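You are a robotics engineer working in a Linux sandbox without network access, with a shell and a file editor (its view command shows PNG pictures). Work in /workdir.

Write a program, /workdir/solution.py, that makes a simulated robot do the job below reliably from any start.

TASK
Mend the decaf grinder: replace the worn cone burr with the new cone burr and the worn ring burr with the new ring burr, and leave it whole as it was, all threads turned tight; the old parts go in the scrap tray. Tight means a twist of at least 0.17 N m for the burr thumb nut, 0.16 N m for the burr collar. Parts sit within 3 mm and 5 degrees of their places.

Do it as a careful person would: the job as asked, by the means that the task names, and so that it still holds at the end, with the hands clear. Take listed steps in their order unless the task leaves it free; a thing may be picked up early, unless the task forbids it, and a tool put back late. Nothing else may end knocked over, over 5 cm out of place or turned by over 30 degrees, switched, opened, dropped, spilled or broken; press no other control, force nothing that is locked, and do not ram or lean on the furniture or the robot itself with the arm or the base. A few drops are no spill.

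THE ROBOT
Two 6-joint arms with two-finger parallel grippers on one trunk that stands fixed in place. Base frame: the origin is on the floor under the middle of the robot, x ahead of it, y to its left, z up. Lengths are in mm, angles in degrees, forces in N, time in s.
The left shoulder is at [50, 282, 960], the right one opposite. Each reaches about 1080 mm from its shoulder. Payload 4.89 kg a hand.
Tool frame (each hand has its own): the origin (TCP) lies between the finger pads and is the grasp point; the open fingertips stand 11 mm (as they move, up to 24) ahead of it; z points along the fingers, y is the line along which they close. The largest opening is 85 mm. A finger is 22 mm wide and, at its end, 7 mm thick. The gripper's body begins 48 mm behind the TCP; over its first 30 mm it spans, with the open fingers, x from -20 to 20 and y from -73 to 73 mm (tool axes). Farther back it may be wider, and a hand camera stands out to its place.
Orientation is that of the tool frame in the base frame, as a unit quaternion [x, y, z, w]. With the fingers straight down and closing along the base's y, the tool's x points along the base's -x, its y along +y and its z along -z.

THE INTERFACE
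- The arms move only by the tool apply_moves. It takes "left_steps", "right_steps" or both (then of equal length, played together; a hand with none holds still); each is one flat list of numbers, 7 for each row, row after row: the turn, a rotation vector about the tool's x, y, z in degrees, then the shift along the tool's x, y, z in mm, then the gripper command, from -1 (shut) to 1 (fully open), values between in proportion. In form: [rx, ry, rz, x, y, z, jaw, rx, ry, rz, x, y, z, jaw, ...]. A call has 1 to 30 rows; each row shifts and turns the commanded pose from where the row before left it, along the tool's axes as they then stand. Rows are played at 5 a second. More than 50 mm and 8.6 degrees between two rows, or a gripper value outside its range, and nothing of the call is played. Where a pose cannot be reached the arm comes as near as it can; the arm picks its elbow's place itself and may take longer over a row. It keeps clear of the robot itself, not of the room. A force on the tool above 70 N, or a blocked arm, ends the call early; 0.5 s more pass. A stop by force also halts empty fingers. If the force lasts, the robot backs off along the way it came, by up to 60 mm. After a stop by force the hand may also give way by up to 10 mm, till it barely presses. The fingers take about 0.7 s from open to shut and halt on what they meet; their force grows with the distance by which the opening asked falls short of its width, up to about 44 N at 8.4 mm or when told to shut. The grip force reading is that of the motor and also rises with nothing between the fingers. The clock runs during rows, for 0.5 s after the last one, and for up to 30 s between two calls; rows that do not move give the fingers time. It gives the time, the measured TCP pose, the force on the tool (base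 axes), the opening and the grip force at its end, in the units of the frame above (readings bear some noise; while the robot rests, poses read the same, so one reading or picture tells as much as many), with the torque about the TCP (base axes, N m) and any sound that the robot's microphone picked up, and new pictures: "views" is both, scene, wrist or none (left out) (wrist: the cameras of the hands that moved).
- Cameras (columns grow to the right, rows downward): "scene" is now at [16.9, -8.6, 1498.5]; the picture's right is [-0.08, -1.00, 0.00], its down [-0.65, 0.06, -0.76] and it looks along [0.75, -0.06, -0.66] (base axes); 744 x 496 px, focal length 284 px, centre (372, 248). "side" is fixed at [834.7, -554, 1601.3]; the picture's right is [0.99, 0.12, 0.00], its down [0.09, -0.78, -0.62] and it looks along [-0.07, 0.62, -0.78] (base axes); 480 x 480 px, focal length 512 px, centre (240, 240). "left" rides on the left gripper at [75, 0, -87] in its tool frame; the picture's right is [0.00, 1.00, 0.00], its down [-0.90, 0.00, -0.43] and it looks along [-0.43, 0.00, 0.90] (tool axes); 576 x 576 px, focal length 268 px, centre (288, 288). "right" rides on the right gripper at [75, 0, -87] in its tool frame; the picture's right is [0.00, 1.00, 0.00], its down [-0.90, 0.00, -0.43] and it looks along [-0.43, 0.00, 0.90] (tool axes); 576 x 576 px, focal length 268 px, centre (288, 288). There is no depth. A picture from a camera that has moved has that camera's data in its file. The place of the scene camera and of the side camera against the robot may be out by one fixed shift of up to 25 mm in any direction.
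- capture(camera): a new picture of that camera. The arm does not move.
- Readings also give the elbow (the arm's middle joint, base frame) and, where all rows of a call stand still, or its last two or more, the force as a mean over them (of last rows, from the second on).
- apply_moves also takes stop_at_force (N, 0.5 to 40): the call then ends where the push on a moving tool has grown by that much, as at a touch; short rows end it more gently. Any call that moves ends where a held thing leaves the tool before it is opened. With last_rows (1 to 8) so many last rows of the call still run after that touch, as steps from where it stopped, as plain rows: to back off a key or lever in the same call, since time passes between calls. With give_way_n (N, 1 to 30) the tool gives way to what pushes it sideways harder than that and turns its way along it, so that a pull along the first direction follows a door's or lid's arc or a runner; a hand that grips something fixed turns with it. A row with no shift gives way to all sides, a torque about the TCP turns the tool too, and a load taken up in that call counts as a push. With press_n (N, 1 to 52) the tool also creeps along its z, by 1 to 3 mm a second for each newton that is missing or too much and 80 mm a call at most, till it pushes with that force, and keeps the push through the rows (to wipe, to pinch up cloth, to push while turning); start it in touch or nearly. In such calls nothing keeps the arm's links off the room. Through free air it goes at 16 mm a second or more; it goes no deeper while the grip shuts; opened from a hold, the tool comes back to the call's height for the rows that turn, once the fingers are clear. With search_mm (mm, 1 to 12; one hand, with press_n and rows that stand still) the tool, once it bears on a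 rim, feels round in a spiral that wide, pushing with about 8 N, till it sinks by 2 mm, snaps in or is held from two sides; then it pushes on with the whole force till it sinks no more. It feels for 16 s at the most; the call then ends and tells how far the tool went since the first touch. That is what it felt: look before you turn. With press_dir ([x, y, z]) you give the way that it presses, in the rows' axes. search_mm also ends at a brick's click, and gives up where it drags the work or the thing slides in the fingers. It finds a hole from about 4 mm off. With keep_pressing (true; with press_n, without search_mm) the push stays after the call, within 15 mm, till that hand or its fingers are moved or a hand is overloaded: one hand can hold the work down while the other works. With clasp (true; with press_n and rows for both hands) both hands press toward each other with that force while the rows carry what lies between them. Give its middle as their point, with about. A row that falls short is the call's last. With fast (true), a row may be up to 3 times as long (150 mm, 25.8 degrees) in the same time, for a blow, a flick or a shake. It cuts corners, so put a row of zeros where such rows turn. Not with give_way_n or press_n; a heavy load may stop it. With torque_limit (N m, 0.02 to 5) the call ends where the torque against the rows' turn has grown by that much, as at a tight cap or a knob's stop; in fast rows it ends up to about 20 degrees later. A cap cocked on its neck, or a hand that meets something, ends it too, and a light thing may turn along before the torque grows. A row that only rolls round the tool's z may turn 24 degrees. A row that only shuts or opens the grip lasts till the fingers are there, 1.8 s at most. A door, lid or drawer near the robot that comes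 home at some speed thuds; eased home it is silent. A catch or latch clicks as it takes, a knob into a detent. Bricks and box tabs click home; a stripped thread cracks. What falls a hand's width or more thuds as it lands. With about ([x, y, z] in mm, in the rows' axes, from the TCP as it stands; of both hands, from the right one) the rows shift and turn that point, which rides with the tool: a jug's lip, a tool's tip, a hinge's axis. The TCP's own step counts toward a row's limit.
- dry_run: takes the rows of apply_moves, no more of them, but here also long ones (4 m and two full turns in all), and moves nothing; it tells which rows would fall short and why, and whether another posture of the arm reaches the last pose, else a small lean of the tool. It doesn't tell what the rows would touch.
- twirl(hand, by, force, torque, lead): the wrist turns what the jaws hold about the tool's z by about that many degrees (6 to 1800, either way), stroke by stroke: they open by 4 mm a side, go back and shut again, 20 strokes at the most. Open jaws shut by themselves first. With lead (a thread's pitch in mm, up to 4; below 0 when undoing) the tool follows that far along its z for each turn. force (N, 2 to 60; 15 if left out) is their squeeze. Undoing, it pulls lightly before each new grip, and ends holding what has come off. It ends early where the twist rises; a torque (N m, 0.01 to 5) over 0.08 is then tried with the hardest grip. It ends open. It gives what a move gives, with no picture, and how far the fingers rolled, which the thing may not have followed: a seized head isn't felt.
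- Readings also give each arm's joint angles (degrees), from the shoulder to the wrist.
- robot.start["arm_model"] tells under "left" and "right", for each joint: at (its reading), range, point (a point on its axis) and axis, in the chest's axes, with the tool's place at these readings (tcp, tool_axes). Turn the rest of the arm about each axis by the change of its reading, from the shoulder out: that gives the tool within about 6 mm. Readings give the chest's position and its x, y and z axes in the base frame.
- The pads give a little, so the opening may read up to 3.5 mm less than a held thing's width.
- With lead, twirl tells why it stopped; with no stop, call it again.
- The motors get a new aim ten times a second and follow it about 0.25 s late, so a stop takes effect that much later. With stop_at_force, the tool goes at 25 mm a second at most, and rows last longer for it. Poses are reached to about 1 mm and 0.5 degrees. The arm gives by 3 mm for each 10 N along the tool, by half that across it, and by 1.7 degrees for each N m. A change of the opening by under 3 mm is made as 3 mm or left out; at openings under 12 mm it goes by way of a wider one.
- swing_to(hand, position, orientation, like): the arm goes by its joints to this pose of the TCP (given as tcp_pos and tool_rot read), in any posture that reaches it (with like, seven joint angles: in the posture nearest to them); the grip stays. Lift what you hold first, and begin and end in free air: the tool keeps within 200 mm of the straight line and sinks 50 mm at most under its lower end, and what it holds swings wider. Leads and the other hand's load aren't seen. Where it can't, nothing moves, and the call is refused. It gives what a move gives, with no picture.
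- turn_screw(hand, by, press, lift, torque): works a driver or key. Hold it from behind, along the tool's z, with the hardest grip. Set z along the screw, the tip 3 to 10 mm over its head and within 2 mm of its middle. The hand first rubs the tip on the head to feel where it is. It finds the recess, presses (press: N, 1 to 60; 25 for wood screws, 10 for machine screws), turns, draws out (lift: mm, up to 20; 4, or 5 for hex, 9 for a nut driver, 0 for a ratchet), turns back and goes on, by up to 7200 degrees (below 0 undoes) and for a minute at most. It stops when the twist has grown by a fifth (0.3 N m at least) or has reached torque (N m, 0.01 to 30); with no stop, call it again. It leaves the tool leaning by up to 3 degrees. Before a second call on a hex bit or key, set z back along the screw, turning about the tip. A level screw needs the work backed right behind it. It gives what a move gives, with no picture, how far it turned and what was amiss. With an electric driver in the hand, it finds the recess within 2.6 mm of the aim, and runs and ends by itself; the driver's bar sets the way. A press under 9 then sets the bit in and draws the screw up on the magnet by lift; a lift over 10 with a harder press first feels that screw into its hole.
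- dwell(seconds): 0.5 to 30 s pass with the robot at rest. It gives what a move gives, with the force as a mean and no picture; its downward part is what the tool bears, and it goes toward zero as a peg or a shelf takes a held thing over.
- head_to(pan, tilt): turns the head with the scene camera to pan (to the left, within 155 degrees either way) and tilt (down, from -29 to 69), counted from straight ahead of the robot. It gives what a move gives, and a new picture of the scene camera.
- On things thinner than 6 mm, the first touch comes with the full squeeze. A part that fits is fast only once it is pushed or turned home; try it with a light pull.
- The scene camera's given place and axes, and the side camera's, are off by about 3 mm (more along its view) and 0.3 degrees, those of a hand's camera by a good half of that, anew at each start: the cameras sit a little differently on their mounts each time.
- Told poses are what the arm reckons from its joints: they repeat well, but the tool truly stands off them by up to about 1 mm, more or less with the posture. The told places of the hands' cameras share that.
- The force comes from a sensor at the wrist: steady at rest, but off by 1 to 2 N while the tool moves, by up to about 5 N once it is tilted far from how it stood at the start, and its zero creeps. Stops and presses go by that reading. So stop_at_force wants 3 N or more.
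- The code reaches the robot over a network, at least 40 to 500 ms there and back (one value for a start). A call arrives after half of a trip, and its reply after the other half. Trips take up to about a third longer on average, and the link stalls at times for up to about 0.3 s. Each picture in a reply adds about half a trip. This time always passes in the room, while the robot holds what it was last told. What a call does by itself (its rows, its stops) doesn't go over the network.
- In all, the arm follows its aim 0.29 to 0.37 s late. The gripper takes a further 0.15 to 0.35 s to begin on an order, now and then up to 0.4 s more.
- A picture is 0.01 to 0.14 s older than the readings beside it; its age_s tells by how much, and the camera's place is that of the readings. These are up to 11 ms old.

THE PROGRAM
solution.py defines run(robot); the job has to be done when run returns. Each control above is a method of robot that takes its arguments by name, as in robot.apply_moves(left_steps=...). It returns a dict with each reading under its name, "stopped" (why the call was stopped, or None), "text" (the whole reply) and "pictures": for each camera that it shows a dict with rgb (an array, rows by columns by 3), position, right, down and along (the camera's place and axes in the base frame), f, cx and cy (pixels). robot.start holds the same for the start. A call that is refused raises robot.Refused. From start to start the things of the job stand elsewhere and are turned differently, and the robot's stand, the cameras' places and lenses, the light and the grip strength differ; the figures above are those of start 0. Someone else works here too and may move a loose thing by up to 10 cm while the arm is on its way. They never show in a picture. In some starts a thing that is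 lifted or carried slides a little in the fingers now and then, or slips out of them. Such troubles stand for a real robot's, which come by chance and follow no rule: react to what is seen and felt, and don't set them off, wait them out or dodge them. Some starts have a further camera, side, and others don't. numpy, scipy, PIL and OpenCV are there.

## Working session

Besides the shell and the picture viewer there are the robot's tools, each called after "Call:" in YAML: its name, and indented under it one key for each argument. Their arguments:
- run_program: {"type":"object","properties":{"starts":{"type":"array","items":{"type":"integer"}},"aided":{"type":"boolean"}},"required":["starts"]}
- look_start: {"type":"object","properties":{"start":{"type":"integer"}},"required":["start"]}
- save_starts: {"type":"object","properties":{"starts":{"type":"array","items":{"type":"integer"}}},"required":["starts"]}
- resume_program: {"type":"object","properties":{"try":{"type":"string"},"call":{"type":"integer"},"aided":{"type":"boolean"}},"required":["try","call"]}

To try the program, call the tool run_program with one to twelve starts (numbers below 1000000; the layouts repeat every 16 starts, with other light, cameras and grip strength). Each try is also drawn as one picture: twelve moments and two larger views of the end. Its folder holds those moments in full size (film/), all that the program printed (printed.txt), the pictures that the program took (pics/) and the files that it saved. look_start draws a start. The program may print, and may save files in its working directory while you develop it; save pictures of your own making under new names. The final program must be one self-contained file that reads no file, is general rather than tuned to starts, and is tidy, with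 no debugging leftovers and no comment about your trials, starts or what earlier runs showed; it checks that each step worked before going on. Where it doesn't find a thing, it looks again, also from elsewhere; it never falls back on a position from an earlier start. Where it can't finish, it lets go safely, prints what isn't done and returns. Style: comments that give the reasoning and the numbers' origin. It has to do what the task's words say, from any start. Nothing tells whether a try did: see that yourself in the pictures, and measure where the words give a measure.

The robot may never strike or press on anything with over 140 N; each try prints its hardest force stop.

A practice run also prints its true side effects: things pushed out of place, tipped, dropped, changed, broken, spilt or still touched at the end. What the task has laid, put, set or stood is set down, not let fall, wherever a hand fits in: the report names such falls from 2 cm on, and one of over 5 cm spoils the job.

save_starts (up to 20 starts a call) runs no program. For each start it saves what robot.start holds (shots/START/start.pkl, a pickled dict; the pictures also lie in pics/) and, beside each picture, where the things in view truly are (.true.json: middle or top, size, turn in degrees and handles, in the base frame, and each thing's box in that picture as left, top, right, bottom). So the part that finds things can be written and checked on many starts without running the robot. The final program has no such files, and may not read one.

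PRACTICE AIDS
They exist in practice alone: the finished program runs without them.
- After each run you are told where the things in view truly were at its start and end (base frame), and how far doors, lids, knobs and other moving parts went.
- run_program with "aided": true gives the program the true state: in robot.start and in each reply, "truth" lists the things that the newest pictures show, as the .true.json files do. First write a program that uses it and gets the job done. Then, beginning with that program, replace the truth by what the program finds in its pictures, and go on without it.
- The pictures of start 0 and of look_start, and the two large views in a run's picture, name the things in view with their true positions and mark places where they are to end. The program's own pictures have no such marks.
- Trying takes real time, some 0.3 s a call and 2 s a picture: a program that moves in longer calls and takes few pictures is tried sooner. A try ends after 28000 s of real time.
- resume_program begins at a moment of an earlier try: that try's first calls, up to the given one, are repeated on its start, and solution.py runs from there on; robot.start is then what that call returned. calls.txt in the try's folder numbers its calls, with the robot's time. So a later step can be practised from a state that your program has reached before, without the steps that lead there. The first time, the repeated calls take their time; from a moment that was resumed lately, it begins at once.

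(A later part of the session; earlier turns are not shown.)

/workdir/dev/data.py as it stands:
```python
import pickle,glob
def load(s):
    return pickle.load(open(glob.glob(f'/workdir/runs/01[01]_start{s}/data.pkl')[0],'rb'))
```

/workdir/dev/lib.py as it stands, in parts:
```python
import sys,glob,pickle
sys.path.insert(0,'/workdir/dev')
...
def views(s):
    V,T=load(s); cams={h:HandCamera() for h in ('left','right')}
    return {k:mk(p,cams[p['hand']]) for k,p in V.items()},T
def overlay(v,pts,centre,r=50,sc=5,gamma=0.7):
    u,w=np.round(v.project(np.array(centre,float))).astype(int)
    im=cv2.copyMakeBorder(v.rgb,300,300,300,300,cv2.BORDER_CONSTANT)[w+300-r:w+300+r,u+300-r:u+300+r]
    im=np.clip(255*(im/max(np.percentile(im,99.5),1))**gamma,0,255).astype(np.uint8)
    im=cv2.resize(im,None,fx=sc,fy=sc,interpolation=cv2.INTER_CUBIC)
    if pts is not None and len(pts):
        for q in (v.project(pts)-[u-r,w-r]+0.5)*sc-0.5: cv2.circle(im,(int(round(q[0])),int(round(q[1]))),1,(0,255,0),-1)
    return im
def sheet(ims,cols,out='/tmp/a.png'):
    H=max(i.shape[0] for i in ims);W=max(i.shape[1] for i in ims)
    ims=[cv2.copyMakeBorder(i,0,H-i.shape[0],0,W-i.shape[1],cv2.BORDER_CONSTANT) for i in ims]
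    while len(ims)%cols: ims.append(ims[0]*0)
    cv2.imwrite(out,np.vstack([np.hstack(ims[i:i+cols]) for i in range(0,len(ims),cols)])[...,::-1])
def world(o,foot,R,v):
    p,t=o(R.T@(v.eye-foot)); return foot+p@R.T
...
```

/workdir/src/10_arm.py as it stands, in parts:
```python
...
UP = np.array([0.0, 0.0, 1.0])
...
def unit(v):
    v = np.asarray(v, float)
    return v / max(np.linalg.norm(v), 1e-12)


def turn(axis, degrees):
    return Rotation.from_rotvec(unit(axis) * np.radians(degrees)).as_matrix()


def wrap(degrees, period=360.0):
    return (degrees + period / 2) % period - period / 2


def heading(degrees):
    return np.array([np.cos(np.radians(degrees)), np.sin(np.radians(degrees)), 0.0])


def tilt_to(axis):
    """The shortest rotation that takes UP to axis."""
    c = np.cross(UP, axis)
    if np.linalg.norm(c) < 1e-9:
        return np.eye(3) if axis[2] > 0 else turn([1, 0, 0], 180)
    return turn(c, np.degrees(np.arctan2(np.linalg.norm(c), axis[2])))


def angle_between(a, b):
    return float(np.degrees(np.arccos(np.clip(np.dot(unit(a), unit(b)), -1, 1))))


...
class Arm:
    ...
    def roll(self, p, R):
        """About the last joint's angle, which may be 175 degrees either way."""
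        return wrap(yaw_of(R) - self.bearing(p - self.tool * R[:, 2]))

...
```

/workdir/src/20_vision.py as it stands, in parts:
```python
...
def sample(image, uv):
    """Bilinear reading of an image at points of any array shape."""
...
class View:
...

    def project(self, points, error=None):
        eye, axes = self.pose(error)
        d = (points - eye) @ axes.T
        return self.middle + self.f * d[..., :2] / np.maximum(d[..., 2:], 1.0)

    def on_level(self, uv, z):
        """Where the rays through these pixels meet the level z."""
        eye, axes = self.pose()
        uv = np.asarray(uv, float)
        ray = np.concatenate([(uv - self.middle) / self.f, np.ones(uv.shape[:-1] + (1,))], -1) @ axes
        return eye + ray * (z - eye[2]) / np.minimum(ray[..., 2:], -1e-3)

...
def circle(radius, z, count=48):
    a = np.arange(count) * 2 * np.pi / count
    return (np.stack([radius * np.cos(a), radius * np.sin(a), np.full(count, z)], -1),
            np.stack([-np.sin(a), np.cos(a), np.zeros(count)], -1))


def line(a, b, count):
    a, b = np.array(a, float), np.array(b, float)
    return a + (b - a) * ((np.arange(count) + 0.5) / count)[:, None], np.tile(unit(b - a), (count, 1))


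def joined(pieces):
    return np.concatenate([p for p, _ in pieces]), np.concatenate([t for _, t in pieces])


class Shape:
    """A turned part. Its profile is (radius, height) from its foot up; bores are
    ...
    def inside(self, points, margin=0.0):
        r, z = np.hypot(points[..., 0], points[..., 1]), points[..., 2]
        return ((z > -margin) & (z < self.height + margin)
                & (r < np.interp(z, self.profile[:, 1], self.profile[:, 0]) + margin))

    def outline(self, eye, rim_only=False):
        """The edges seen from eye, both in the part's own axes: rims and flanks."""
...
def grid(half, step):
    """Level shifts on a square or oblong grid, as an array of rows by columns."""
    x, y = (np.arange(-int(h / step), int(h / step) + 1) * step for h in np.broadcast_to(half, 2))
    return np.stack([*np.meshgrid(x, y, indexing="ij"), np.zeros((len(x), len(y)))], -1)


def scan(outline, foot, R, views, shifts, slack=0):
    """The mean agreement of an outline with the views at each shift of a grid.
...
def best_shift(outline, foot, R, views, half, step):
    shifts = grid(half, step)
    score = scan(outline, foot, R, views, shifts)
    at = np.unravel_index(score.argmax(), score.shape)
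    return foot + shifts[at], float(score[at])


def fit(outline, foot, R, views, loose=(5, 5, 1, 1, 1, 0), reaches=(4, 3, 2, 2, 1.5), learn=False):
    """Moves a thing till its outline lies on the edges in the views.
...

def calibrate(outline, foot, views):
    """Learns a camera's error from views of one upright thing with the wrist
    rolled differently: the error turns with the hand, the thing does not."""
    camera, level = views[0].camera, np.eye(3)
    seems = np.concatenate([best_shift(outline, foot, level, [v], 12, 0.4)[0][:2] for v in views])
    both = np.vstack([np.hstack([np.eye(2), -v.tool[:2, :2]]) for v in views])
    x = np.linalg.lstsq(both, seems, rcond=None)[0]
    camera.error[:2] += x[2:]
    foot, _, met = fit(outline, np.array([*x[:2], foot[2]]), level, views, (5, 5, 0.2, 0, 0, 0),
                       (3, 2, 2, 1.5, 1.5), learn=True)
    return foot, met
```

View /tmp/a.png

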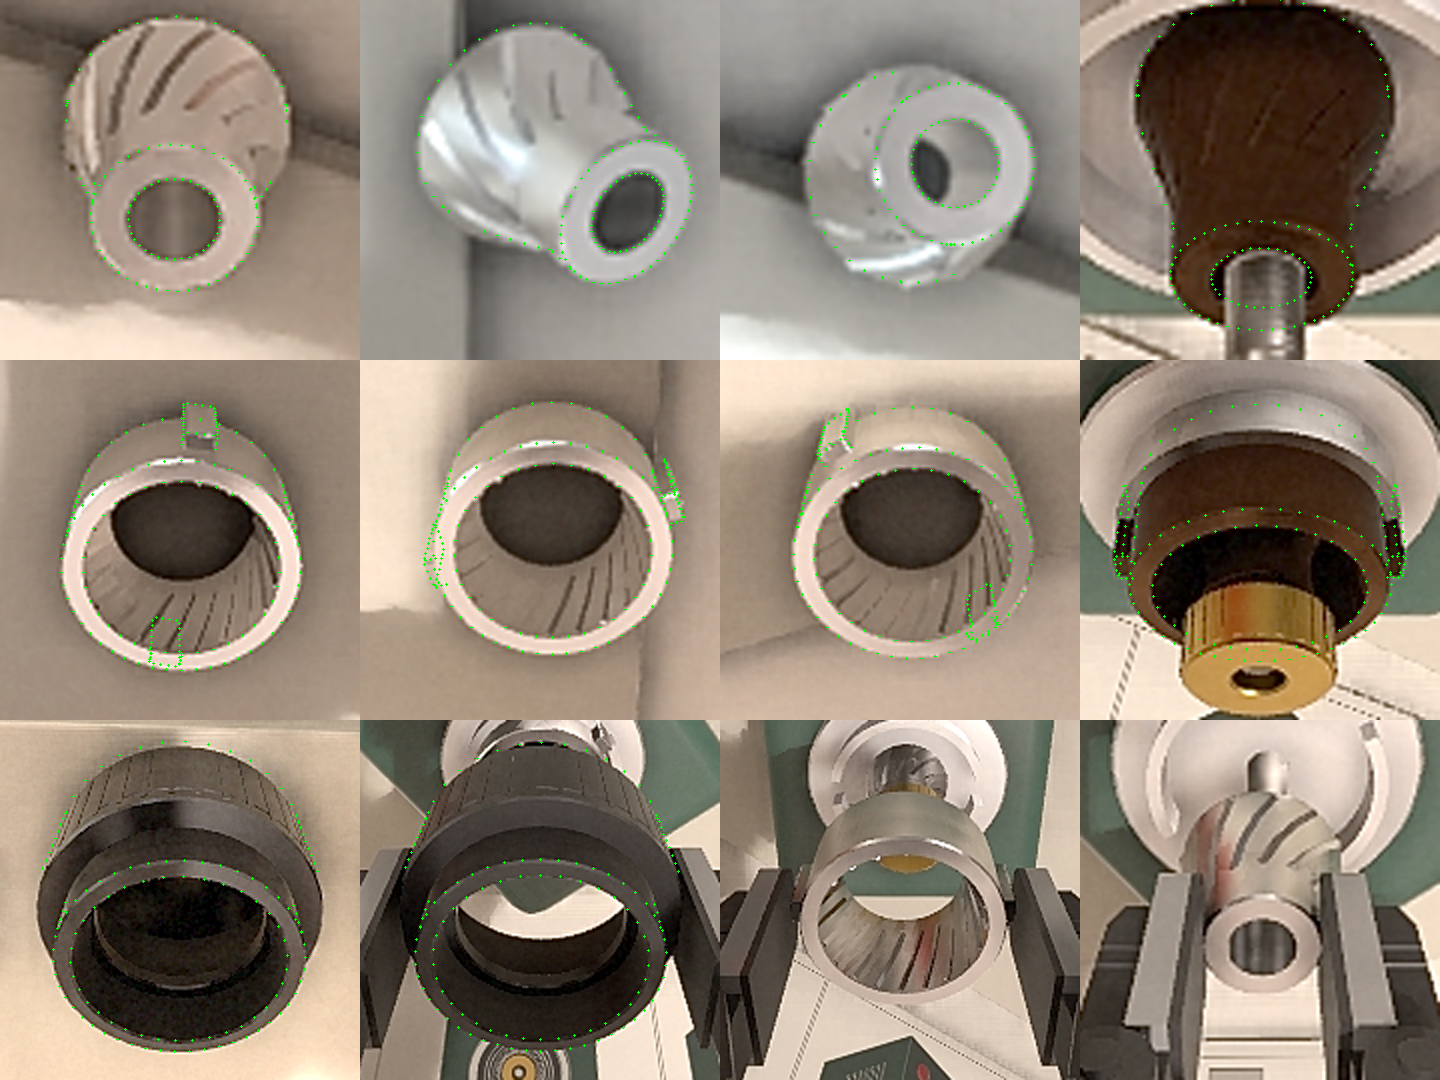

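```bash
cd /workdir; cat > src/30_things.py <<'E'

# ---------------------------------------------------------------- the things
# All sizes are in mm, measured on pictures of the parts. Heights on the grinder
# count from the board that it stands on.

CONE = Shape([(14, 0), (14, 3), (9.1, 18), (9.1, 26)], (5.1, 5.0))
RING = Shape([(22.9, 0), (22.9, 24)], (19.5, 18.8))
NUT = Shape([(12.7, 0), (12.7, 15)], (4.3, 4.3))
COLLAR = Shape([(29.6, 0), (30, 27), (23.5, 27.5), (23.5, 38)], (27.0, 20.2))

BOARD = np.array([255.0, 580.0])
BOARD_THICK = 12.0
TRAY = np.array([110.0, 130.0])
TRAY_RIM, TRAY_FLOOR = 25.0, 4.0
BODY = np.array([110.0, 120.0])          # the slots lie along its first side
BODY_TOP = 72.0
BURR_SEAT, COLLAR_SEAT, NUT_SEAT = 76.0, 78.0, 102.0
HOLDER_TOP, SHAFT_TOP, NUT_TOP = 85.0, 114.0, 117.0
TAB_OUT, TAB_HALF, TAB_TOP = 26.0, 3.0, 18.0


def rectangle(size, z, corner, spacing):
    """The straight parts of a level rectangle with rounded corners."""
    a, b = np.asarray(size) / 2
    return [piece for s in (-1, 1) for piece in (
        line([s * a, corner - b, z], [s * a, b - corner, z], int(2 * b / spacing)),
        line([corner - a, s * b, z], [a - corner, s * b, z], int(2 * a / spacing)))]


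def board_outline(eye):
    return joined(rectangle(BOARD, 0.0, 15, 8))


def tray_outline(eye):
    return joined(rectangle(TRAY, TRAY_RIM, 14, 4))


def nut_outline(eye):
    return NUT.outline(eye, rim_only=True)


def head_outline(eye):
    """The nut's and the collar's top rims, on the whole grinder."""
    top = COLLAR_SEAT + COLLAR.height
    return joined([circle(NUT.radius, NUT_TOP), circle(NUT.bores[1], NUT_TOP, 16),
                   circle(COLLAR.profile[-1, 0], top), circle(COLLAR.bores[1], top)])


def body_outline(eye, rounding=8.0):
    """The skyline of the grinder's rounded body, and the top of its chute."""
    half = np.array([*BODY / 2, BODY_TOP / 2 - 2]) - rounding
    middle, axes = (BODY_TOP / 2 + 2) * UP, np.eye(3)
    pieces = [line([-13, -78, 54], [13, -78, 54], 8)] + [line([x, -78, 54], [x, -61, 54], 6) for x in (-13, 13)]
    for k in range(3):
        for s, t in ((1, 1), (1, -1), (-1, 1), (-1, -1)):
            a, b = s * axes[k - 1], t * axes[k - 2]
            edge = middle + (a + b) * half
            to_eye = np.array([(eye - edge) @ a, (eye - edge) @ b])
            for sign in (-1, 1):
                angle = np.arctan2(to_eye[1], to_eye[0]) + sign * np.arccos(rounding / np.linalg.norm(to_eye))
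                if np.cos(angle) > 0 and np.sin(angle) > 0:
                    at = edge + rounding * (np.cos(angle) * a + np.sin(angle) * b)
                    pieces.append(line(at - 0.9 * half * axes[k], at + 0.9 * half * axes[k], int(half[k] / 2)))
    points, tangents = joined(pieces)
    rays = points[:, None] + np.linspace(0.01, 0.7, 70)[:, None] * (eye - points)[:, None]
    hidden = COLLAR.inside(rays - COLLAR_SEAT * UP, 3.0) | (np.abs(rays - middle) < half + rounding / 2).all(-1)
    return points[~hidden.any(1)], tangents[~hidden.any(1)]


def tab_outline(eye):
    """What shows of a ring burr's two tabs, which lie along its x."""
    pieces = []
    for s in (-1, 1):
        root, out = s * RING.radius, s * TAB_OUT
        pieces += [line([x, -TAB_HALF, TAB_TOP], [x, TAB_HALF, TAB_TOP], 6) for x in (root, out)]
        pieces.append(line([out, -TAB_HALF, 0], [out, TAB_HALF, 0], 6))
        for y in (-TAB_HALF, TAB_HALF):
            pieces += [line([root, y, TAB_TOP], [out, y, TAB_TOP], 4), line([out, y, 0], [out, y, TAB_TOP], 10)]
            if y * (eye[1] - y) > 0:
                pieces.append(line([root, y, 0], [root, y, TAB_TOP], 10))
    points, tangents = joined(pieces)
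    rays = points[:, None] + np.linspace(0.01, 0.3, 30)[:, None] * (eye - points)[:, None]
    hidden = RING.inside(rays, -0.1).any(1)
    return points[~hidden], tangents[~hidden]


def colour_spots(view, colour, least):
    """The pixels of each patch of brass or red in a view."""
    r, g, b = np.moveaxis(cv2.GaussianBlur(view.rgb, (0, 0), 1.0) + 4, 2, 0)
    mask = {"brass": (g > 1.45 * b) & (r > 1.05 * g) & (r < 1.75 * g) & (r > 45),
            "red": (r > 1.9 * g) & (g < 1.45 * b) & (r > 45)}[colour] & (view.free > 0)
    count, labels, stats, _ = cv2.connectedComponentsWithStats(mask.astype(np.uint8))
    return [np.argwhere(labels == i)[:, ::-1] for i in range(1, count) if stats[i, 4] >= least]


def find_grinder(views):
    """The foot of the grinder's axis. The leaflet shows brass nuts too, but only
    the real one has round, level rims of the right size in every view."""
    best, foot = 0.0, None
    for view in views:
        spots = [s for s in colour_spots(view, "brass", 40) if len(s) < 2 * np.prod(np.ptp(s, axis=0)) and len(s) < 3000]
        for spot in spots:
            distance = 2 * NUT.radius * view.f / np.ptp(spot, axis=0).max()
            ray = unit(view.on_level(spot.mean(0), view.eye[2] - 100) - view.eye)
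            for far in np.arange(0.7, 1.45, 0.02) * distance:
                at, shifts = view.eye + far * ray - NUT_TOP * UP, grid(4, 1.0)
                score = np.mean([scan(head_outline, at, np.eye(3), [v], shifts).max() for v in views])
                if score > best:
                    best, foot = score, at
    return foot, best


def best_turn(outline, foot, yaws, views, half, step, slack=0, allowed=None):
    """The place, yaw and agreement at which an upright outline suits best."""
    best, shifts = (foot, 0.0, -1.0), grid(half, step)
    for yaw in yaws:
        score = scan(outline, foot, turn(UP, yaw), views, shifts, slack)
        if allowed:
            score = np.where(allowed(foot + shifts, yaw), score, -1.0)
        at = np.unravel_index(score.argmax(), score.shape)
        if score[at] > best[2]:
            best = (foot + shifts[at], float(yaw), float(score[at]))
    return best


def find_tray(views, level):
    best = (None, 0.0, 0.0)
    for view in views:
        for spot in colour_spots(view, "red", 1500):
            flat = view.on_level(spot, level + TRAY_RIM)[:, :2].astype(np.float32)
            middle, size, yaw = cv2.minAreaRect(flat)
            if min(size) > 50 and max(size) < 190:
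                yaws = [yaw + a + b for a in (0, 90) for b in range(-8, 9, 2)]
                found = best_turn(tray_outline, np.array([*middle, level]), yaws, views, 30, 1.5, 1)
                best = max(best, found, key=lambda f: f[2])
    return best


def find_board(views, grinder, tray):
    """The board carries the grinder and the tray, so it runs roughly along the line through them."""
    def carries(places, yaw):
        return np.all([(np.abs((p - places) @ turn(UP, yaw))[..., :2] < BOARD / 2 - 35).all(-1)
                       for p in (grinder, tray)], axis=0)

    middle = (grinder + tray) / 2
    foot, yaw, _ = best_turn(board_outline, middle, np.arange(-12, 12.1, 0.75), views, (94, 200), 2.0, 1, carries)
    return best_turn(board_outline, foot, yaw + np.arange(-0.6, 0.7, 0.2), views, 4, 1.0, 1)
E
cd dev; cat > t5.py <<'E'
from lib import *
import time
cal=pickle.load(open('/tmp/cal.pkl','rb'))
ims=[]
for s in range(16):
    V,T=views(s); G=np.array(T['burr thumb nut']['centre']); foot=np.array([G[0],G[1],772.]); hi=[V['hi_r'],V['hi_l']]
    t0=time.time(); g,q=find_grinder(hi); t1=time.time()
    tr,ty,tq=find_tray(hi,772); t2=time.time()
    b,by,bq=find_board(hi,foot,tr); t3=time.time()
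    tt=T['burr scrap']; tb=T['grinder service board']
    V['g0'].camera.error=cal[s][1]; gs=[V[f'g{i}'] for i in range(4)]; f=cal[s][0]-102*UP
    _,gy,gq=best_turn(body_outline,f,np.arange(0,360,2),gs,1.5,1.5,1)
    p,R,m=fit(body_outline,f,turn(UP,gy),gs,(1,1,1,0,0,3),(5,4,3,3))
    ty0=T['grinder motor unit']['yaw']
    print(s,'G',g-foot,round(q,2),'T',(tr-tt['top'])[:2],round(wrap(ty-tt['yaw']-90,180),1),round(tq,2),'B',(b-tb['centre'])[:2],round(by-tb['yaw']-90,1),round(bq,2),'yaw',wrap(gy-ty0),round(gq,2),wrap(np.degrees(np.arctan2(R[1,0],R[0,0]))-ty0).round(1),round(m,2),np.diff([t0,t1,t2,t3]).round(0))
    if s in (0,): ims+=[overlay(v,world(body_outline,f,turn(UP,ty0),v),f+60*UP,160,1.5) for v in gs[1:]]
sheet(ims,3)
E
sed -i 's/im=cv2.resize(im,None,fx=sc,fy=sc/im=cv2.resize(im,None,fx=float(sc),fy=float(sc)/' lib.py; python3 t5.py
```

```text
0 G [ 0.19  1.41 -1.25] 0.92 T [-3.74  3.08] -0.3 0.98 B [-0.87  1.04] -0.5 0.56 yaw 0.0 0.49 -0.6 0.63 [ 0.  1. 19.]
1 G [ 2.16  0.05 -1.2 ] 0.86 T [ 1.39 -0.4 ] -0.1 0.95 B [ 1.2 -0.2] -0.0 0.55 yaw 89.0 0.37 89.2 0.23 [ 1.  0. 19.]
2 G [-0.74  0.08 -1.63] 0.91 T [-3.55  0.6 ] 0.5 0.99 B [-2.27  3.3 ] -0.0 0.51 yaw -179.0 0.49 -179.1 0.27 [ 1.  1. 17.]
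3 G [ 12.52  -0.5  -17.01] 0.54 T [-0.51 -0.47] -0.1 0.95 B [-1.26  0.27] -0.2 0.68 yaw 0.0 0.46 -0.6 0.51 [ 1.  0. 19.]
4 G [-1.59 -1.16 -3.52] 0.92 T [-3.63  1.91] -0.6 0.97 B [-2.82  2.46] -0.8 0.61 yaw 0.0 0.49 -0.0 0.45 [ 0.  1. 18.]
5 G [-0.82  2.86  0.23] 0.89 T [-1.62  3.89] -0.0 0.98 B [-2.81  1.44] 0.3 0.6 yaw -1.0 0.48 -0.6 0.36 [ 1.  1. 18.]
6 G [-0.29 -0.46 -0.07] 0.91 T [0.35 0.35] 0.0 0.96 B [ 0.68 -0.82] 0.0 0.61 yaw -1.0 0.41 -0.1 0.32 [ 2.  0. 18.]
7 G [ 0.37 -0.25 -5.75] 0.92 T [-3.92  2.29] -0.3 0.98 B [-1.46 -0.35] -0.5 0.56 yaw -1.0 0.49 -0.2 0.42 [ 1.  0. 18.]
8 G [-0.09  3.33 -0.51] 0.92 T [-4.42  1.89] -0.0 0.95 B [-27.21 -50.56] -1.0 0.47 yaw -179.0 0.52 -178.6 0.25 [ 1.  1. 18.]
9 G [ 2.91  0.53 -0.09] 0.9 T [0.12 0.18] -2.0 0.92 B [2.06 1.59] 0.0 0.77 yaw 89.0 0.45 89.5 0.2 [ 1.  1. 18.]
10 G [ 5.   -1.46 -6.92] 0.92 T [-1.71 -1.17] 0.2 0.85 B [0.65 0.42] -0.2 0.6 yaw 0.0 0.46 0.1 0.26 [ 1.  0. 17.]
11 G [-3.18  1.54  0.18] 0.9 T [-2.14  0.15] 0.8 0.89 B [-2.07  0.08] 0.0 0.51 yaw 0.0 0.51 0.2 0.4 [ 1.  1. 19.]
12 G [-1.52  3.35 -0.01] 0.9 T [-5.06  0.93] 0.0 0.9 B [-2.03  1.97] 0.0 0.71 yaw 179.0 0.48 179.6 0.21 [ 1.  1. 17.]
13 G [-0.72 -1.13 -0.75] 0.89 T [-0.78 -1.52] -0.3 0.98 B [-2.39 -0.26] -0.5 0.56 yaw -90.0 0.43 -89.7 0.27 [ 1.  1. 18.]
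14 G [ 2.74 -1.11 -6.12] 0.74 T [ 0.13 -2.18] -0.1 0.96 B [-0.43 -1.09] 0.0 0.59 yaw -91.0 0.44 -90.3 0.22 [ 1.  0. 19.]
15 G [ 0.95 -0.93 -8.22] 0.91 T [-1.84  3.37] -0.4 0.96 B [-19.42   4.18] 0.0 0.46 yaw 91.0 0.44 90.1 0.25 [ 1.  1. 20.]/workdir/src/30_things.py:60: RuntimeWarning: invalid value encountered in arccos
  angle = np.arctan2(to_eye[1], to_eye[0]) + sign * np.arccos(rounding / np.linalg.norm(to_eye))
```

View /tmp/a.png

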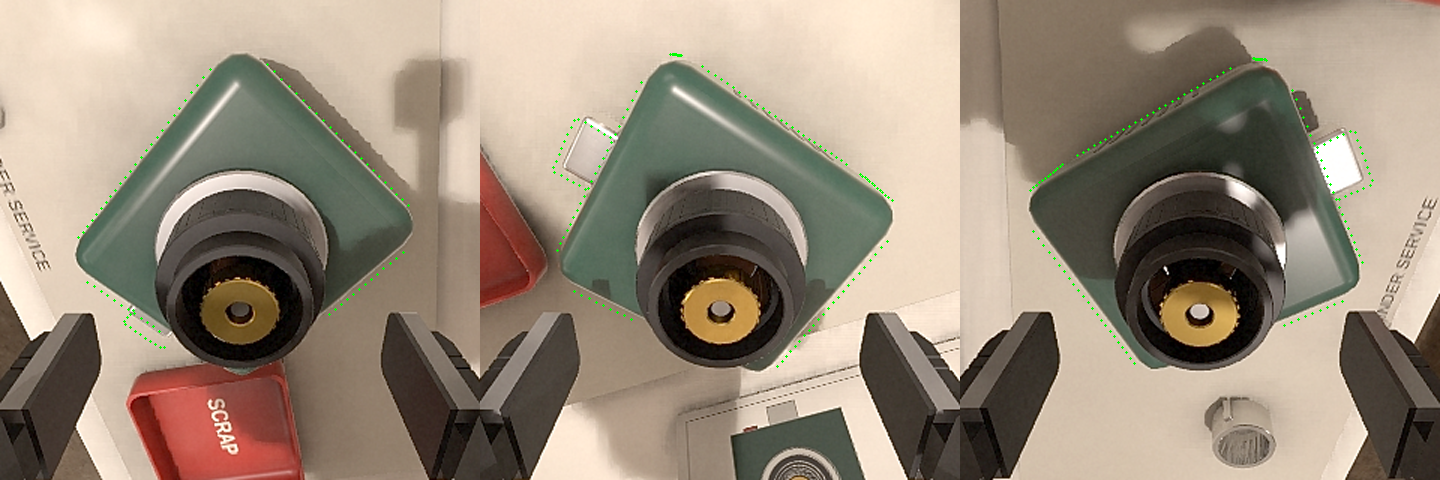

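```bash
cd /workdir/dev; cat > t6.py <<'E'
from lib import *
import lib
cal=pickle.load(open('/tmp/cal.pkl','rb'))
D=[]
for s in (0,3,5,8,10,13):
    V,T=views(s); V['g0'].camera.error=cal[s][1]; D.append(([V[f'g{i}'] for i in range(4)],cal[s][0]-102*UP,turn(UP,T['grinder motor unit']['yaw'])))
z=np.zeros((1,1,3))
def sc(o): return np.mean([scan(o,f,R,gs,z)[0,0] for gs,f,R in D])
res=[]
for top in (64,66,68,70,72):
    lib.BODY_TOP=top
    for r in (6,8,10,12,14): res.append((round(sc(lambda e:body_outline(e,r)),2),top,r))
print(sorted(res)[::-1][:6])
res=[]
for zz in range(34,58,2):
    for w in (11,12,13,14):
        for y in (76,78): res.append((round(sc(lambda e:joined([line([-w,-y,zz],[w,-y,zz],8)]+[line([x,-y,zz],[x,-68,zz],6) for x in (-w,w)])),2),zz,w,y))
print(sorted(res)[::-1][:6])
ims=[]
for s in (8,15):
    V,T=views(s)
    P=np.array([820,0,772.])+grid((190,360),1.0)
    for t in ('hi_r','hi_l'):
        v=V[t]; ims.append(sample(v.rgb,v.project(P))[::-1,::-1].clip(0,255).astype(np.uint8))
sheet(ims,2)
E
python3 t6.py 2>&1 | grep -v -i "warn\|angle ="
```

```text
[(np.float64(0.64), 70, 14), (np.float64(0.63), 68, 14), (np.float64(0.61), 72, 14), (np.float64(0.59), 68, 12), (np.float64(0.58), 66, 14), (np.float64(0.57), 70, 12)]
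[(np.float64(0.63), 44, 12, 76), (np.float64(0.61), 46, 13, 76), (np.float64(0.61), 46, 12, 76), (np.float64(0.6), 48, 12, 76), (np.float64(0.6), 46, 11, 76), (np.float64(0.6), 44, 13, 76)]
```

View /tmp/a.png

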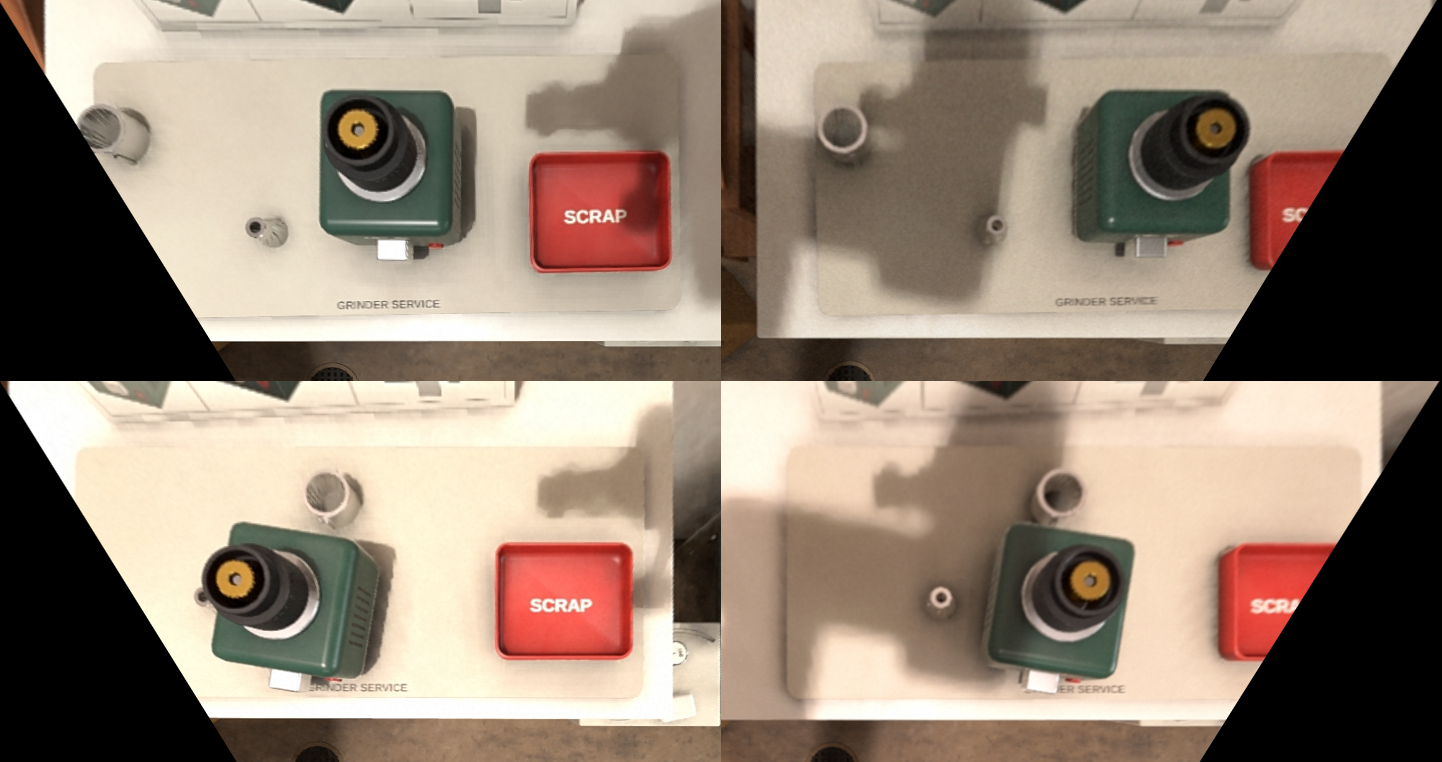

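```bash
cd /workdir; python3 - <<'E'
s=open('src/30_things.py').read()
s=s.replace("BODY_TOP = 72.0","BODY_TOP = 70.0").replace("rounding=8.0","rounding=14.0")
s=s.replace("pieces = [line([-13, -78, 54], [13, -78, 54], 8)] + [line([x, -78, 54], [x, -61, 54], 6) for x in (-13, 13)]",
 "pieces = [line([-12, -76, 45], [12, -76, 45], 10)] + [line([x, -76, 45], [x, -66, 45], 8) for x in (-12, 12)]")
s=s.replace("""            for sign in (-1, 1):
                angle""","""            for sign in (-1, 1) if np.linalg.norm(to_eye) > rounding else ():
                angle""")
s=s.replace('''def board_outline(eye):
    return joined(rectangle(BOARD, 0.0, 15, 8))


''','')
s=s.replace("np.arange(0.7, 1.45, 0.02)","np.arange(0.6, 1.5, 0.015)")
s=s[:s.index("def find_board")]
s+='''def find_board(views, grinder, tray):
    """The board's middle, yaw and score. It carries the grinder and the tray, and
    along all four sides it is less blue than the table beside it."""
    step, best = 2.0, (None, 0.0, -1.0)
    shifts, (a, b) = grid((260, 520), step), np.round(BOARD / 2 / step).astype(int)
    blues = [np.dstack([np.log(cv2.GaussianBlur(v.rgb[..., 2], (0, 0), 0.8) + 10), v.free]) for v in views]
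    for yaw in np.arange(-15, 15.1, 0.5):
        places = (grinder + tray) / 2 + shifts @ turn(UP, yaw).T
        flat = np.array([sample(blue, v.project(places)) for blue, v in zip(blues, views)])
        sides = []
        for k, across, along in ((0, a, b), (1, b, a)):
            ahead, behind = np.roll(flat, -1, k + 1), np.roll(flat, 1, k + 1)
            seen = np.minimum(ahead[..., 1], behind[..., 1]) > 0.99
            rise = (np.tanh((ahead - behind)[..., 0] / 0.05) * seen).sum(0) / np.maximum(seen.sum(0), 1)
            rise = ndimage.uniform_filter1d(rise, 2 * along - 15, axis=1 - k, mode="constant")
            sides += [np.roll(ndimage.maximum_filter1d(s * rise, 2, axis=k), -s * across, k) for s in (-1, 1)]
        score = np.mean(sides, axis=0)
        for p in (grinder, tray):
            score[(np.abs((p - places) @ turn(UP, yaw))[..., :2] > BOARD / 2 - 30).any(-1)] = -1
        at = np.unravel_index(score.argmax(), score.shape)
        best = max(best, (places[at], float(yaw), float(score[at])), key=lambda f: f[2])
    return best


def resting(shape, axis):
    """How far above its support a part's middle is, with its axis this way."""
    r, z = shape.profile.T
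    return -((z - shape.height / 2) * axis[2] - r * np.hypot(*axis[:2])).min()


def tilted(tilt, count):
    return [np.cos(np.radians(tilt)) * UP + np.sin(np.radians(tilt)) * heading(a)
            for a in np.arange(count) * 360 / count]


def search(shape, axes, views, middle, half, step, slack, allowed=None, witnesses=2):
    """Guesses (score, middle, axis) for a part that rests on the level of middle,
    best first. A guess counts by the views that show it best, as it may be hidden in others."""
    guesses, patch = [], min(np.max(half), 45)       # within a patch the outline hardly changes
    shifts = grid(patch + 4 * step, step)
    for corner in grid(np.maximum(np.array(half) - 1, 0) + patch, 2 * patch).reshape(-1, 3):
        places = middle + corner + shifts
        fine = allowed(places) if allowed else np.ones(places.shape[:2], bool)
        for axis in axes if fine.any() else ():
            R, lift = tilt_to(axis), resting(shape, axis) * UP
            foot = middle + corner + lift - axis * shape.height / 2
            scores = np.sort([scan(shape.outline, foot, R, [v], shifts, slack) for v in views], axis=0)
            score = ndimage.gaussian_filter(scores[-witnesses:].mean(0), 0.5 * slack) * fine
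            at = np.unravel_index(score.argmax(), score.shape)
            guesses.append((float(score[at]), places[at] + lift, axis))
    return sorted(guesses, key=lambda g: -g[0])
'''
open('src/30_things.py','w').write(s)
E
cd dev; cat > t5.py <<'E'
from lib import *
import time
cal=pickle.load(open('/tmp/cal.pkl','rb'))
def one(s):
    V,T=views(s); G=np.array(T['burr thumb nut']['centre']); foot=np.array([G[0],G[1],772.]); hi=[V['hi_r'],V['hi_l']]
    g,q=find_grinder(hi)
    tr,ty,tq=find_tray(hi,772); t2=time.time()
    b,by,bq=find_board(hi,foot,tr); t3=time.time()
    tt=T['burr scrap']; tb=T['grinder service board']
    V['g0'].camera.error=cal[s][1]; gs=[V[f'g{i}'] for i in range(4)]; f=cal[s][0]-102*UP
    _,gy,gq=best_turn(body_outline,f,np.arange(0,360,2),gs,0,1.5)
    p,R,m=fit(body_outline,f,turn(UP,gy),gs,(1,1,1,0,0,3),(5,4,3,3))
    ty0=T['grinder motor unit']['yaw']
    out=f"{s} G {(g-foot).round()} {q:.2f} B {(b-tb['centre'])[:2].round()} {by-tb['yaw']-90} {bq:.2f} yaw {wrap(np.degrees(np.arctan2(R[1,0],R[0,0]))-ty0):.1f} {gq:.2f}"
    lo=[V[k] for k in V if k.startswith('lo')]; t4=time.time()
    for sh,n in ((RING,'ring'),(CONE,'cone')):
        S={}
        for fl in glob.glob(f'../shots/{s}/pics/*.true.json'):
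            import json
            for t in json.load(open(fl))['things']: S[t['name']]=t
        c=np.array(S[f'new {n} burr']['centre'])
        ok=lambda P:(np.abs(P-b)[...,:2]<BOARD/2+25).all(-1)&(np.linalg.norm((P-foot)[...,:2],axis=-1)>60)
        gs=search(sh,[UP],lo+hi,b,BOARD/2+25,1.5,1,ok)
        good=[g for g in gs if np.linalg.norm(g[1]-c)<12]; bad=[g for g in gs if np.linalg.norm(g[1]-c)>=12]
        out+=f" | {n} {good[0][0] if good else 0:.2f} vs {bad[0][0]:.2f} {np.linalg.norm(bad[0][1]-c):.0f}"
    return out+f' t {t3-t2:.0f} {time.time()-t4:.0f}'
from multiprocessing import Pool
cv2.setNumThreads(1)
for r in Pool(2).imap(one,range(16)): print(r)
E
OMP_NUM_THREADS=1 python3 t5.py
```

```text
0 G [-1.  2. -2.] 0.92 B [ 0. 13.] -0.5 0.73 yaw -0.7 0.79 | ring 0.84 vs 0.49 268 | cone 0.81 vs 0.39 117 t 2 21
1 G [ 2.  0. -1.] 0.86 B [4. 4.] 0.0 0.68 yaw -0.7 0.61 | ring 0.68 vs 0.62 214 | cone 0.82 vs 0.44 113 t 2 20
2 G [-1.  0. -2.] 0.91 B [3. 4.] 1.5 0.68 yaw 0.0 0.71 | ring 0.82 vs 0.53 267 | cone 0.76 vs 0.36 142 t 2 21
3 G [ 14.  -1. -19.] 0.54 B [-4.  5.] -0.5 0.64 yaw -0.8 0.76 | ring 0.90 vs 0.46 312 | cone 0.77 vs 0.42 66 t 2 20
4 G [-2. -0. -3.] 0.92 B [-5.  3.] -0.5 0.57 yaw -0.3 0.75 | ring 0.88 vs 0.46 200 | cone 0.85 vs 0.43 121 t 2 19
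5 G [-0.  3. -1.] 0.89 B [0. 5.] 0.5 0.75 yaw -0.5 0.73 | ring 0.88 vs 0.45 132 | cone 0.83 vs 0.42 318 t 2 21
6 G [ 0. -1. -1.] 0.91 B [0. 2.] 1.0 0.66 yaw -0.1 0.61 | ring 0.80 vs 0.67 92 | cone 0.89 vs 0.38 291 t 2 19
7 G [-1. -1. -4.] 0.92 B [-1.  5.] -0.5 0.72 yaw -0.6 0.72 | ring 0.81 vs 0.50 97 | cone 0.79 vs 0.42 133 t 2 19
8 G [ 0.  3. -1.] 0.92 B [-1. 10.] 0.0 0.58 yaw 0.1 0.74 | ring 0.88 vs 0.55 239 | cone 0.82 vs 0.40 179 t 2 20
9 G [ 4.  1. -1.] 0.90 B [0. 3.] 0.5 0.80 yaw -0.3 0.69 | ring 0.88 vs 0.45 219 | cone 0.80 vs 0.45 145 t 2 19
10 G [ 4. -2. -5.] 0.92 B [ 1. 13.] 0.5 0.64 yaw -0.4 0.70 | ring 0.74 vs 0.52 96 | cone 0.27 vs 0.36 235 t 2 20
11 G [-0. -2. -2.] 0.91 B [-3.  0.] 0.0 0.78 yaw 0.0 0.75 | ring 0.82 vs 0.48 170 | cone 0.74 vs 0.41 76 t 2 20
12 G [-2.  3.  1.] 0.90 B [-3.  2.] 0.0 0.76 yaw -0.9 0.75 | ring 0.94 vs 0.46 250 | cone 0.00 vs 0.48 73 t 2 21
13 G [ 1.  2. -1.] 0.90 B [-4. 15.] -0.5 0.53 yaw 0.3 0.63 | ring 0.84 vs 0.60 269 | cone 0.79 vs 0.37 230 t 2 21
14 G [ 3. -1. -7.] 0.73 B [ 3. 11.] 0.0 0.67 yaw -0.7 0.64 | ring 0.93 vs 0.59 415 | cone 0.84 vs 0.59 190 t 2 19
15 G [ 1. -1. -7.] 0.91 B [1. 7.] 0.0 0.68 yaw 178.0 0.57 | ring 0.70 vs 0.50 86 | cone 0.86 vs 0.43 140 t 2 21
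```

```bash
cd /workdir
python3 - <<'E'
s=open('src/30_things.py').read()
s=s[:s.index("def search(")]
s=s.replace('''        best = max(best, (places[at], float(yaw), float(score[at])), key=lambda f: f[2])
    return best
''','''        best = max(best, (places[at], float(yaw), float(score[at])), key=lambda f: f[2])
    # Soft shade beside the board widens that step; the sharp edges then fix its place.
    middle, yaw, _ = best_turn(lambda eye: joined(rectangle(BOARD, 0.0, 15, 8)), best[0],
                               best[1] + np.arange(-2, 2.1, 0.25), views, (6, 20), 1.0, 1)
    return middle, yaw, best[2]
''')
s+='''def busy_places(views, places, step):
    """For a grid of places: how much they show edges of all directions, as a part
    does and as bare board, a shadow's edge or the board's rim do not."""
    total, count = 0.0, 0.0
    for view in views:
        uv = view.project(places)
        grain = sample(view.grain, uv)
        layers = np.dstack([grain, np.linalg.norm(grain, axis=-1), sample(view.free, uv)])
        soft = ndimage.gaussian_filter(layers, (8 / step, 8 / step, 0))
        total = total + soft[..., 2] - np.linalg.norm(soft[..., :2], axis=-1)
        count = count + soft[..., 3]
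    return total / np.maximum(count, 1.0)


def guess_pose(shape, axes, views, support, half, step, slack):
    """The best (agreement, foot, R) of a part with one of these axes that rests near
    support. It counts by the two views that show it best: it may be hidden in others."""
    best, shifts = (-1.0, None, None), grid(half, step)
    views = [v for v in views if sample(v.free, v.project(support[None] + shape.height / 2 * UP))[0] > 0.5]
    for axis in axes if views else ():
        R = tilt_to(axis)
        foot = support + resting(shape, axis) * UP - axis * shape.height / 2
        scores = np.sort([scan(shape.outline, foot, R, [v], shifts, slack) for v in views], axis=0)
        score = ndimage.gaussian_filter(scores[-2:].mean(0), 0.5 * slack)
        at = np.unravel_index(score.argmax(), score.shape)
        best = max(best, (float(score[at]), foot + shifts[at], R), key=lambda g: g[0])
    return best


def find_tabs(foot, R, views, spins):
    """R, spun about the ring's axis till the tabs lie along its x, and by how much
    that spin's agreement beats any that is well away from it."""
    score = np.array([scan(tab_outline, foot, R @ turn(UP, s), views, grid(0, 1))[0, 0] for s in spins])
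    score = ndimage.gaussian_filter1d(score, 1.0, mode="nearest")
    spin = spins[score.argmax()]
    rival = score[np.abs(wrap(spins - spin, 180)) > 22].max(initial=0.0)
    return R @ turn(UP, spin), score.max() - rival
'''
open('src/30_things.py','w').write(s)
s=open('src/20_vision.py').read()
s=s[:s.index("def calibrate(")]
s+='''def calibrate(outline, foot, views):
    """Learns a camera's error from views of one upright thing of known height, with
    the wrist rolled differently: the error turns with the hand, the thing does not."""
    camera, level = views[0].camera, np.eye(3)
    rows, seems = [np.eye(5)[2:] * 0.2], [np.zeros(3)]
    for view in views:
        seen = best_shift(outline, foot, level, [view], 12, 0.4)[0]
        ray = seen + outline(view.eye - seen)[0].mean(0) - view.eye
        rows.append(np.hstack([np.eye(2), np.outer(ray[:2] / ray[2], view.tool[2]) - view.tool[:2]]))
        seems.append(seen[:2])
    x = np.linalg.lstsq(np.vstack(rows), np.concatenate(seems), rcond=None)[0]
    camera.error[:3] += x[2:]
    foot, _, met = fit(outline, np.array([*x[:2], foot[2]]), level, views, (5, 5, 0.2, 0, 0, 0),
                       (3, 2, 2, 1.5, 1.5), learn=True)
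    return foot, met
'''
s=s.replace('''    def project(self''','''    def from_tool(self):
        """The same view in the tool's own frame, for what the hand holds."""
        own = copy.copy(self)
        own.told, own.axes = (self.told - self.tcp) @ self.tool, self.axes @ self.tool
        own.tcp, own.tool = np.zeros(3), np.eye(3)
        return own

    def project(self''')
open('src/20_vision.py','w').write(s)
E
sed -i 's/^import sys,glob,pickle/import sys,glob,pickle,copy/' dev/lib.py
cd dev; cat > t7.py <<'E'
from lib import *
import time,json
def one(s):
    V,T=views(s); G=np.array(T['burr thumb nut']['centre']); foot=np.array([G[0],G[1],772.]); hi=[V['hi_r'],V['hi_l']]
    f,_=calibrate(nut_outline,foot+102*UP,[V[f'g{i}'] for i in range(4)]); f=f-102*UP
    lo=[V[k] for k in V if k.startswith('lo')]
    tt=T['burr scrap']; tb=T['grinder service board']; tr=np.array([*tt['top'][:2],772.])
    b,by,bq=find_board(hi+lo,foot,tr)
    gs=[V[f'g{i}'] for i in range(4)]
    _,gy,gq=best_turn(body_outline,f,np.arange(0,360,2),gs+lo,0,1.5)
    p,R,m=fit(body_outline,f,turn(UP,gy),gs,(1,1,1,0,0,3),(5,4,3,3))
    out=f"{s} B {(b-tb['centre'])[:2].round()} {by-tb['yaw']-90} yaw {wrap(np.degrees(np.arctan2(R[1,0],R[0,0]))-T['grinder motor unit']['yaw']):.1f}"
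    S={}
    for fl in glob.glob(f'../shots/{s}/pics/*.true.json'):
        for t in json.load(open(fl))['things']: S[t['name']]=t
    P=b+13*UP+grid(BOARD/2+35,2.0); busy=busy_places(hi+lo,P,2.0)
    busy[(np.abs((P-foot)@turn(UP,gy))[...,:2]<BODY/2+10).all(-1)|(np.abs(P-tr)[...,:2]<TRAY/2+10).all(-1)]=0
    pk=np.argwhere((busy==ndimage.maximum_filter(busy,13))&(busy>0.03)); pk=sorted(pk,key=lambda a:-busy[tuple(a)]); C=np.array([P[tuple(a)] for a in pk])
    for sh,n in ((RING,'ring'),(CONE,'cone')):
        c=np.array(S[f'new {n} burr']['centre']); d=np.linalg.norm((C-c)[:,:2],axis=1); k=d.argmin()
        out+=f" | {n} rank {k}/{len(C)} d {d[k]:.0f} b {busy[tuple(pk[k])]:.2f}"
        c=np.array(T[f'new {n} burr']['centre']); vs=[V[f'{n}{i}'] for i in range(3)]
        if T[f'new {n} burr']['tilt']: q,p,R=guess_pose(sh,tilted(32,24),vs,np.array([*c[:2],760]),10,0.7,3); loose=(3,3,3,8,8,0)
        else: q,p,R=guess_pose(sh,[UP],vs,np.array([*c[:2],772]),10,0.7,3); loose=(3,3,3,0,0,0)
        p,R,m=fit(sh.outline,p,R,vs,loose,(5,4,3,2,1.5,1.5),learn=True)
        out+=f" q {q:.2f} m {m:.2f} e {(p+R[:,2]*sh.height/2-c).round(1)}"
        if n=='ring':
            Q,lead=find_tabs(p,R,vs,np.arange(0,180,1.0)); out+=f" tab {wrap(np.degrees(np.arctan2(Q[1,0],Q[0,0]))-T['new ring burr']['yaw'],180):.0f} {lead:.2f}"
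        elif R[2,2]<.99: out+=f" {angle_between(R[:,2],UP):.1f}"
    return out
from multiprocessing import Pool
cv2.setNumThreads(1)
for r in Pool(2).imap(one,range(16)): print(r)
E
OMP_NUM_THREADS=1 python3 t7.py
```

```text
0 B [-1.  1.] -0.5 yaw -0.6 | ring rank 1/79 d 14 b 0.49 q 0.80 m 0.81 e [-0.1 -0.1 -2.8] tab 0 0.12 | cone rank 0/79 d 2 b 0.55 q 0.81 m 0.77 e [-0.3 -0.6 -1.8]
1 B [ 2. -0.] 0.0 yaw -0.7 | ring rank 2/73 d 8 b 0.46 q 0.71 m 0.72 e [1.2 0.3 0.2] tab -1 0.04 | cone rank 0/73 d 2 b 0.61 q 0.79 m 0.78 e [0.6 0.9 2.6]
2 B [-2.  2.] 0.0 yaw -0.2 | ring rank 1/73 d 9 b 0.51 q 0.88 m 0.78 e [-0.2 -0.5 -2.3] tab -33 0.05 | cone rank 0/73 d 2 b 0.59 q 0.85 m 0.79 e [-0.4 -0.4 -1.3]
3 B [-1.  2.] -0.25 yaw -0.8 | ring rank 1/69 d 14 b 0.62 q 0.82 m 0.73 e [-0.7  0.7 -1.2] tab -0 0.13 | cone rank 0/69 d 2 b 0.62 q 0.82 m 0.73 e [ 0.1  1.1 -0.6]
4 B [-1.  2.] -0.75 yaw -0.3 | ring rank 2/69 d 10 b 0.52 q 0.80 m 0.81 e [-0.6 -0.5 -2.7] tab 0 0.14 | cone rank 0/69 d 2 b 0.57 q 0.81 m 0.75 e [-0.4 -1.1 -1.9]
5 B [-2.  2.] 0.25 yaw -0.5 | ring rank 0/70 d 11 b 0.65 q 0.88 m 0.91 e [-0.8  1.   0.6] tab 0 0.10 | cone rank 2/70 d 1 b 0.61 q 0.69 m 0.76 e [1.  1.5 3.8]
6 B [ 0. -1.] 0.0 yaw -0.1 | ring rank 0/69 d 10 b 0.60 q 0.88 m 0.86 e [-0.2  0.1  0.3] tab -0 0.01 | cone rank 1/69 d 6 b 0.56 q 0.76 m 0.76 e [1.2 0.1 1. ]
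7 B [-2. -1.] -0.75 yaw -0.6 | ring rank 2/82 d 16 b 0.49 q 0.81 m 0.77 e [ 0.8 -0.2 -0.7] tab 35 0.01 | cone rank 0/82 d 2 b 0.64 q 0.82 m 0.79 e [ 0.9  0.8 -0.6]
8 B [-0.  1.] -0.25 yaw 0.2 | ring rank 2/80 d 12 b 0.55 q 0.86 m 0.80 e [ 0.1 -0.  -1.4] tab -59 0.00 | cone rank 0/80 d 1 b 0.60 q 0.82 m 0.74 e [ 0.6 -0.4 -1.1]
9 B [ 1. -0.] 0.0 yaw -0.3 | ring rank 1/74 d 7 b 0.51 q 0.88 m 0.84 e [ 0.9  1.5 -0.2] tab -1 0.02 | cone rank 0/74 d 4 b 0.64 q 0.78 m 0.69 e [ 0.4  1.2 -0.3]
10 B [-0.  1.] 0.25 yaw -0.3 | ring rank 4/66 d 8 b 0.52 q 0.89 m 0.52 e [ 1.8  1.5 -3. ] tab 34 0.00 | cone rank 0/66 d 8 b 0.66 q 0.85 m 0.75 e [ 0.  -0.  -2.4] 30.8
11 B [0. 0.] 0.0 yaw 0.0 | ring rank 2/89 d 7 b 0.55 q 0.85 m 0.91 e [-0.9 -0.8 -2.9] tab 0 0.14 | cone rank 0/89 d 2 b 0.62 q 0.75 m 0.61 e [-0.7 -0.5 -1.9]
12 B [-1.  3.] 0.0 yaw -0.8 | ring rank 2/60 d 12 b 0.55 q 0.90 m 0.82 e [-0.9  1.4 -0.6] tab -0 0.06 | cone rank 1/60 d 7 b 0.61 q 0.84 m 0.76 e [-0.8  1.2 -0.7] 32.7
13 B [-0.  1.] -0.5 yaw 0.2 | ring rank 1/65 d 10 b 0.58 q 0.60 m 0.35 e [ 7.2  7.8 -0.7] tab -30 0.03 | cone rank 0/65 d 7 b 0.64 q 0.89 m 0.90 e [-0.8  0.3  2.5]
14 B [-0.  0.] -0.25 yaw -0.6 | ring rank 2/55 d 9 b 0.56 q 0.86 m 0.78 e [ 0.3 -0.9  1.2] tab -0 0.01 | cone rank 1/55 d 2 b 0.62 q 0.78 m 0.73 e [ 0.  -0.7  1.3]
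15 B [1. 4.] 0.0 yaw -0.4 | ring rank 2/72 d 8 b 0.54 q 0.94 m 0.90 e [ 0.   0.8 -0.7] tab 0 0.02 | cone rank 0/72 d 2 b 0.64 q 0.94 m 0.89 e [-0.   0.8  0.1]
```

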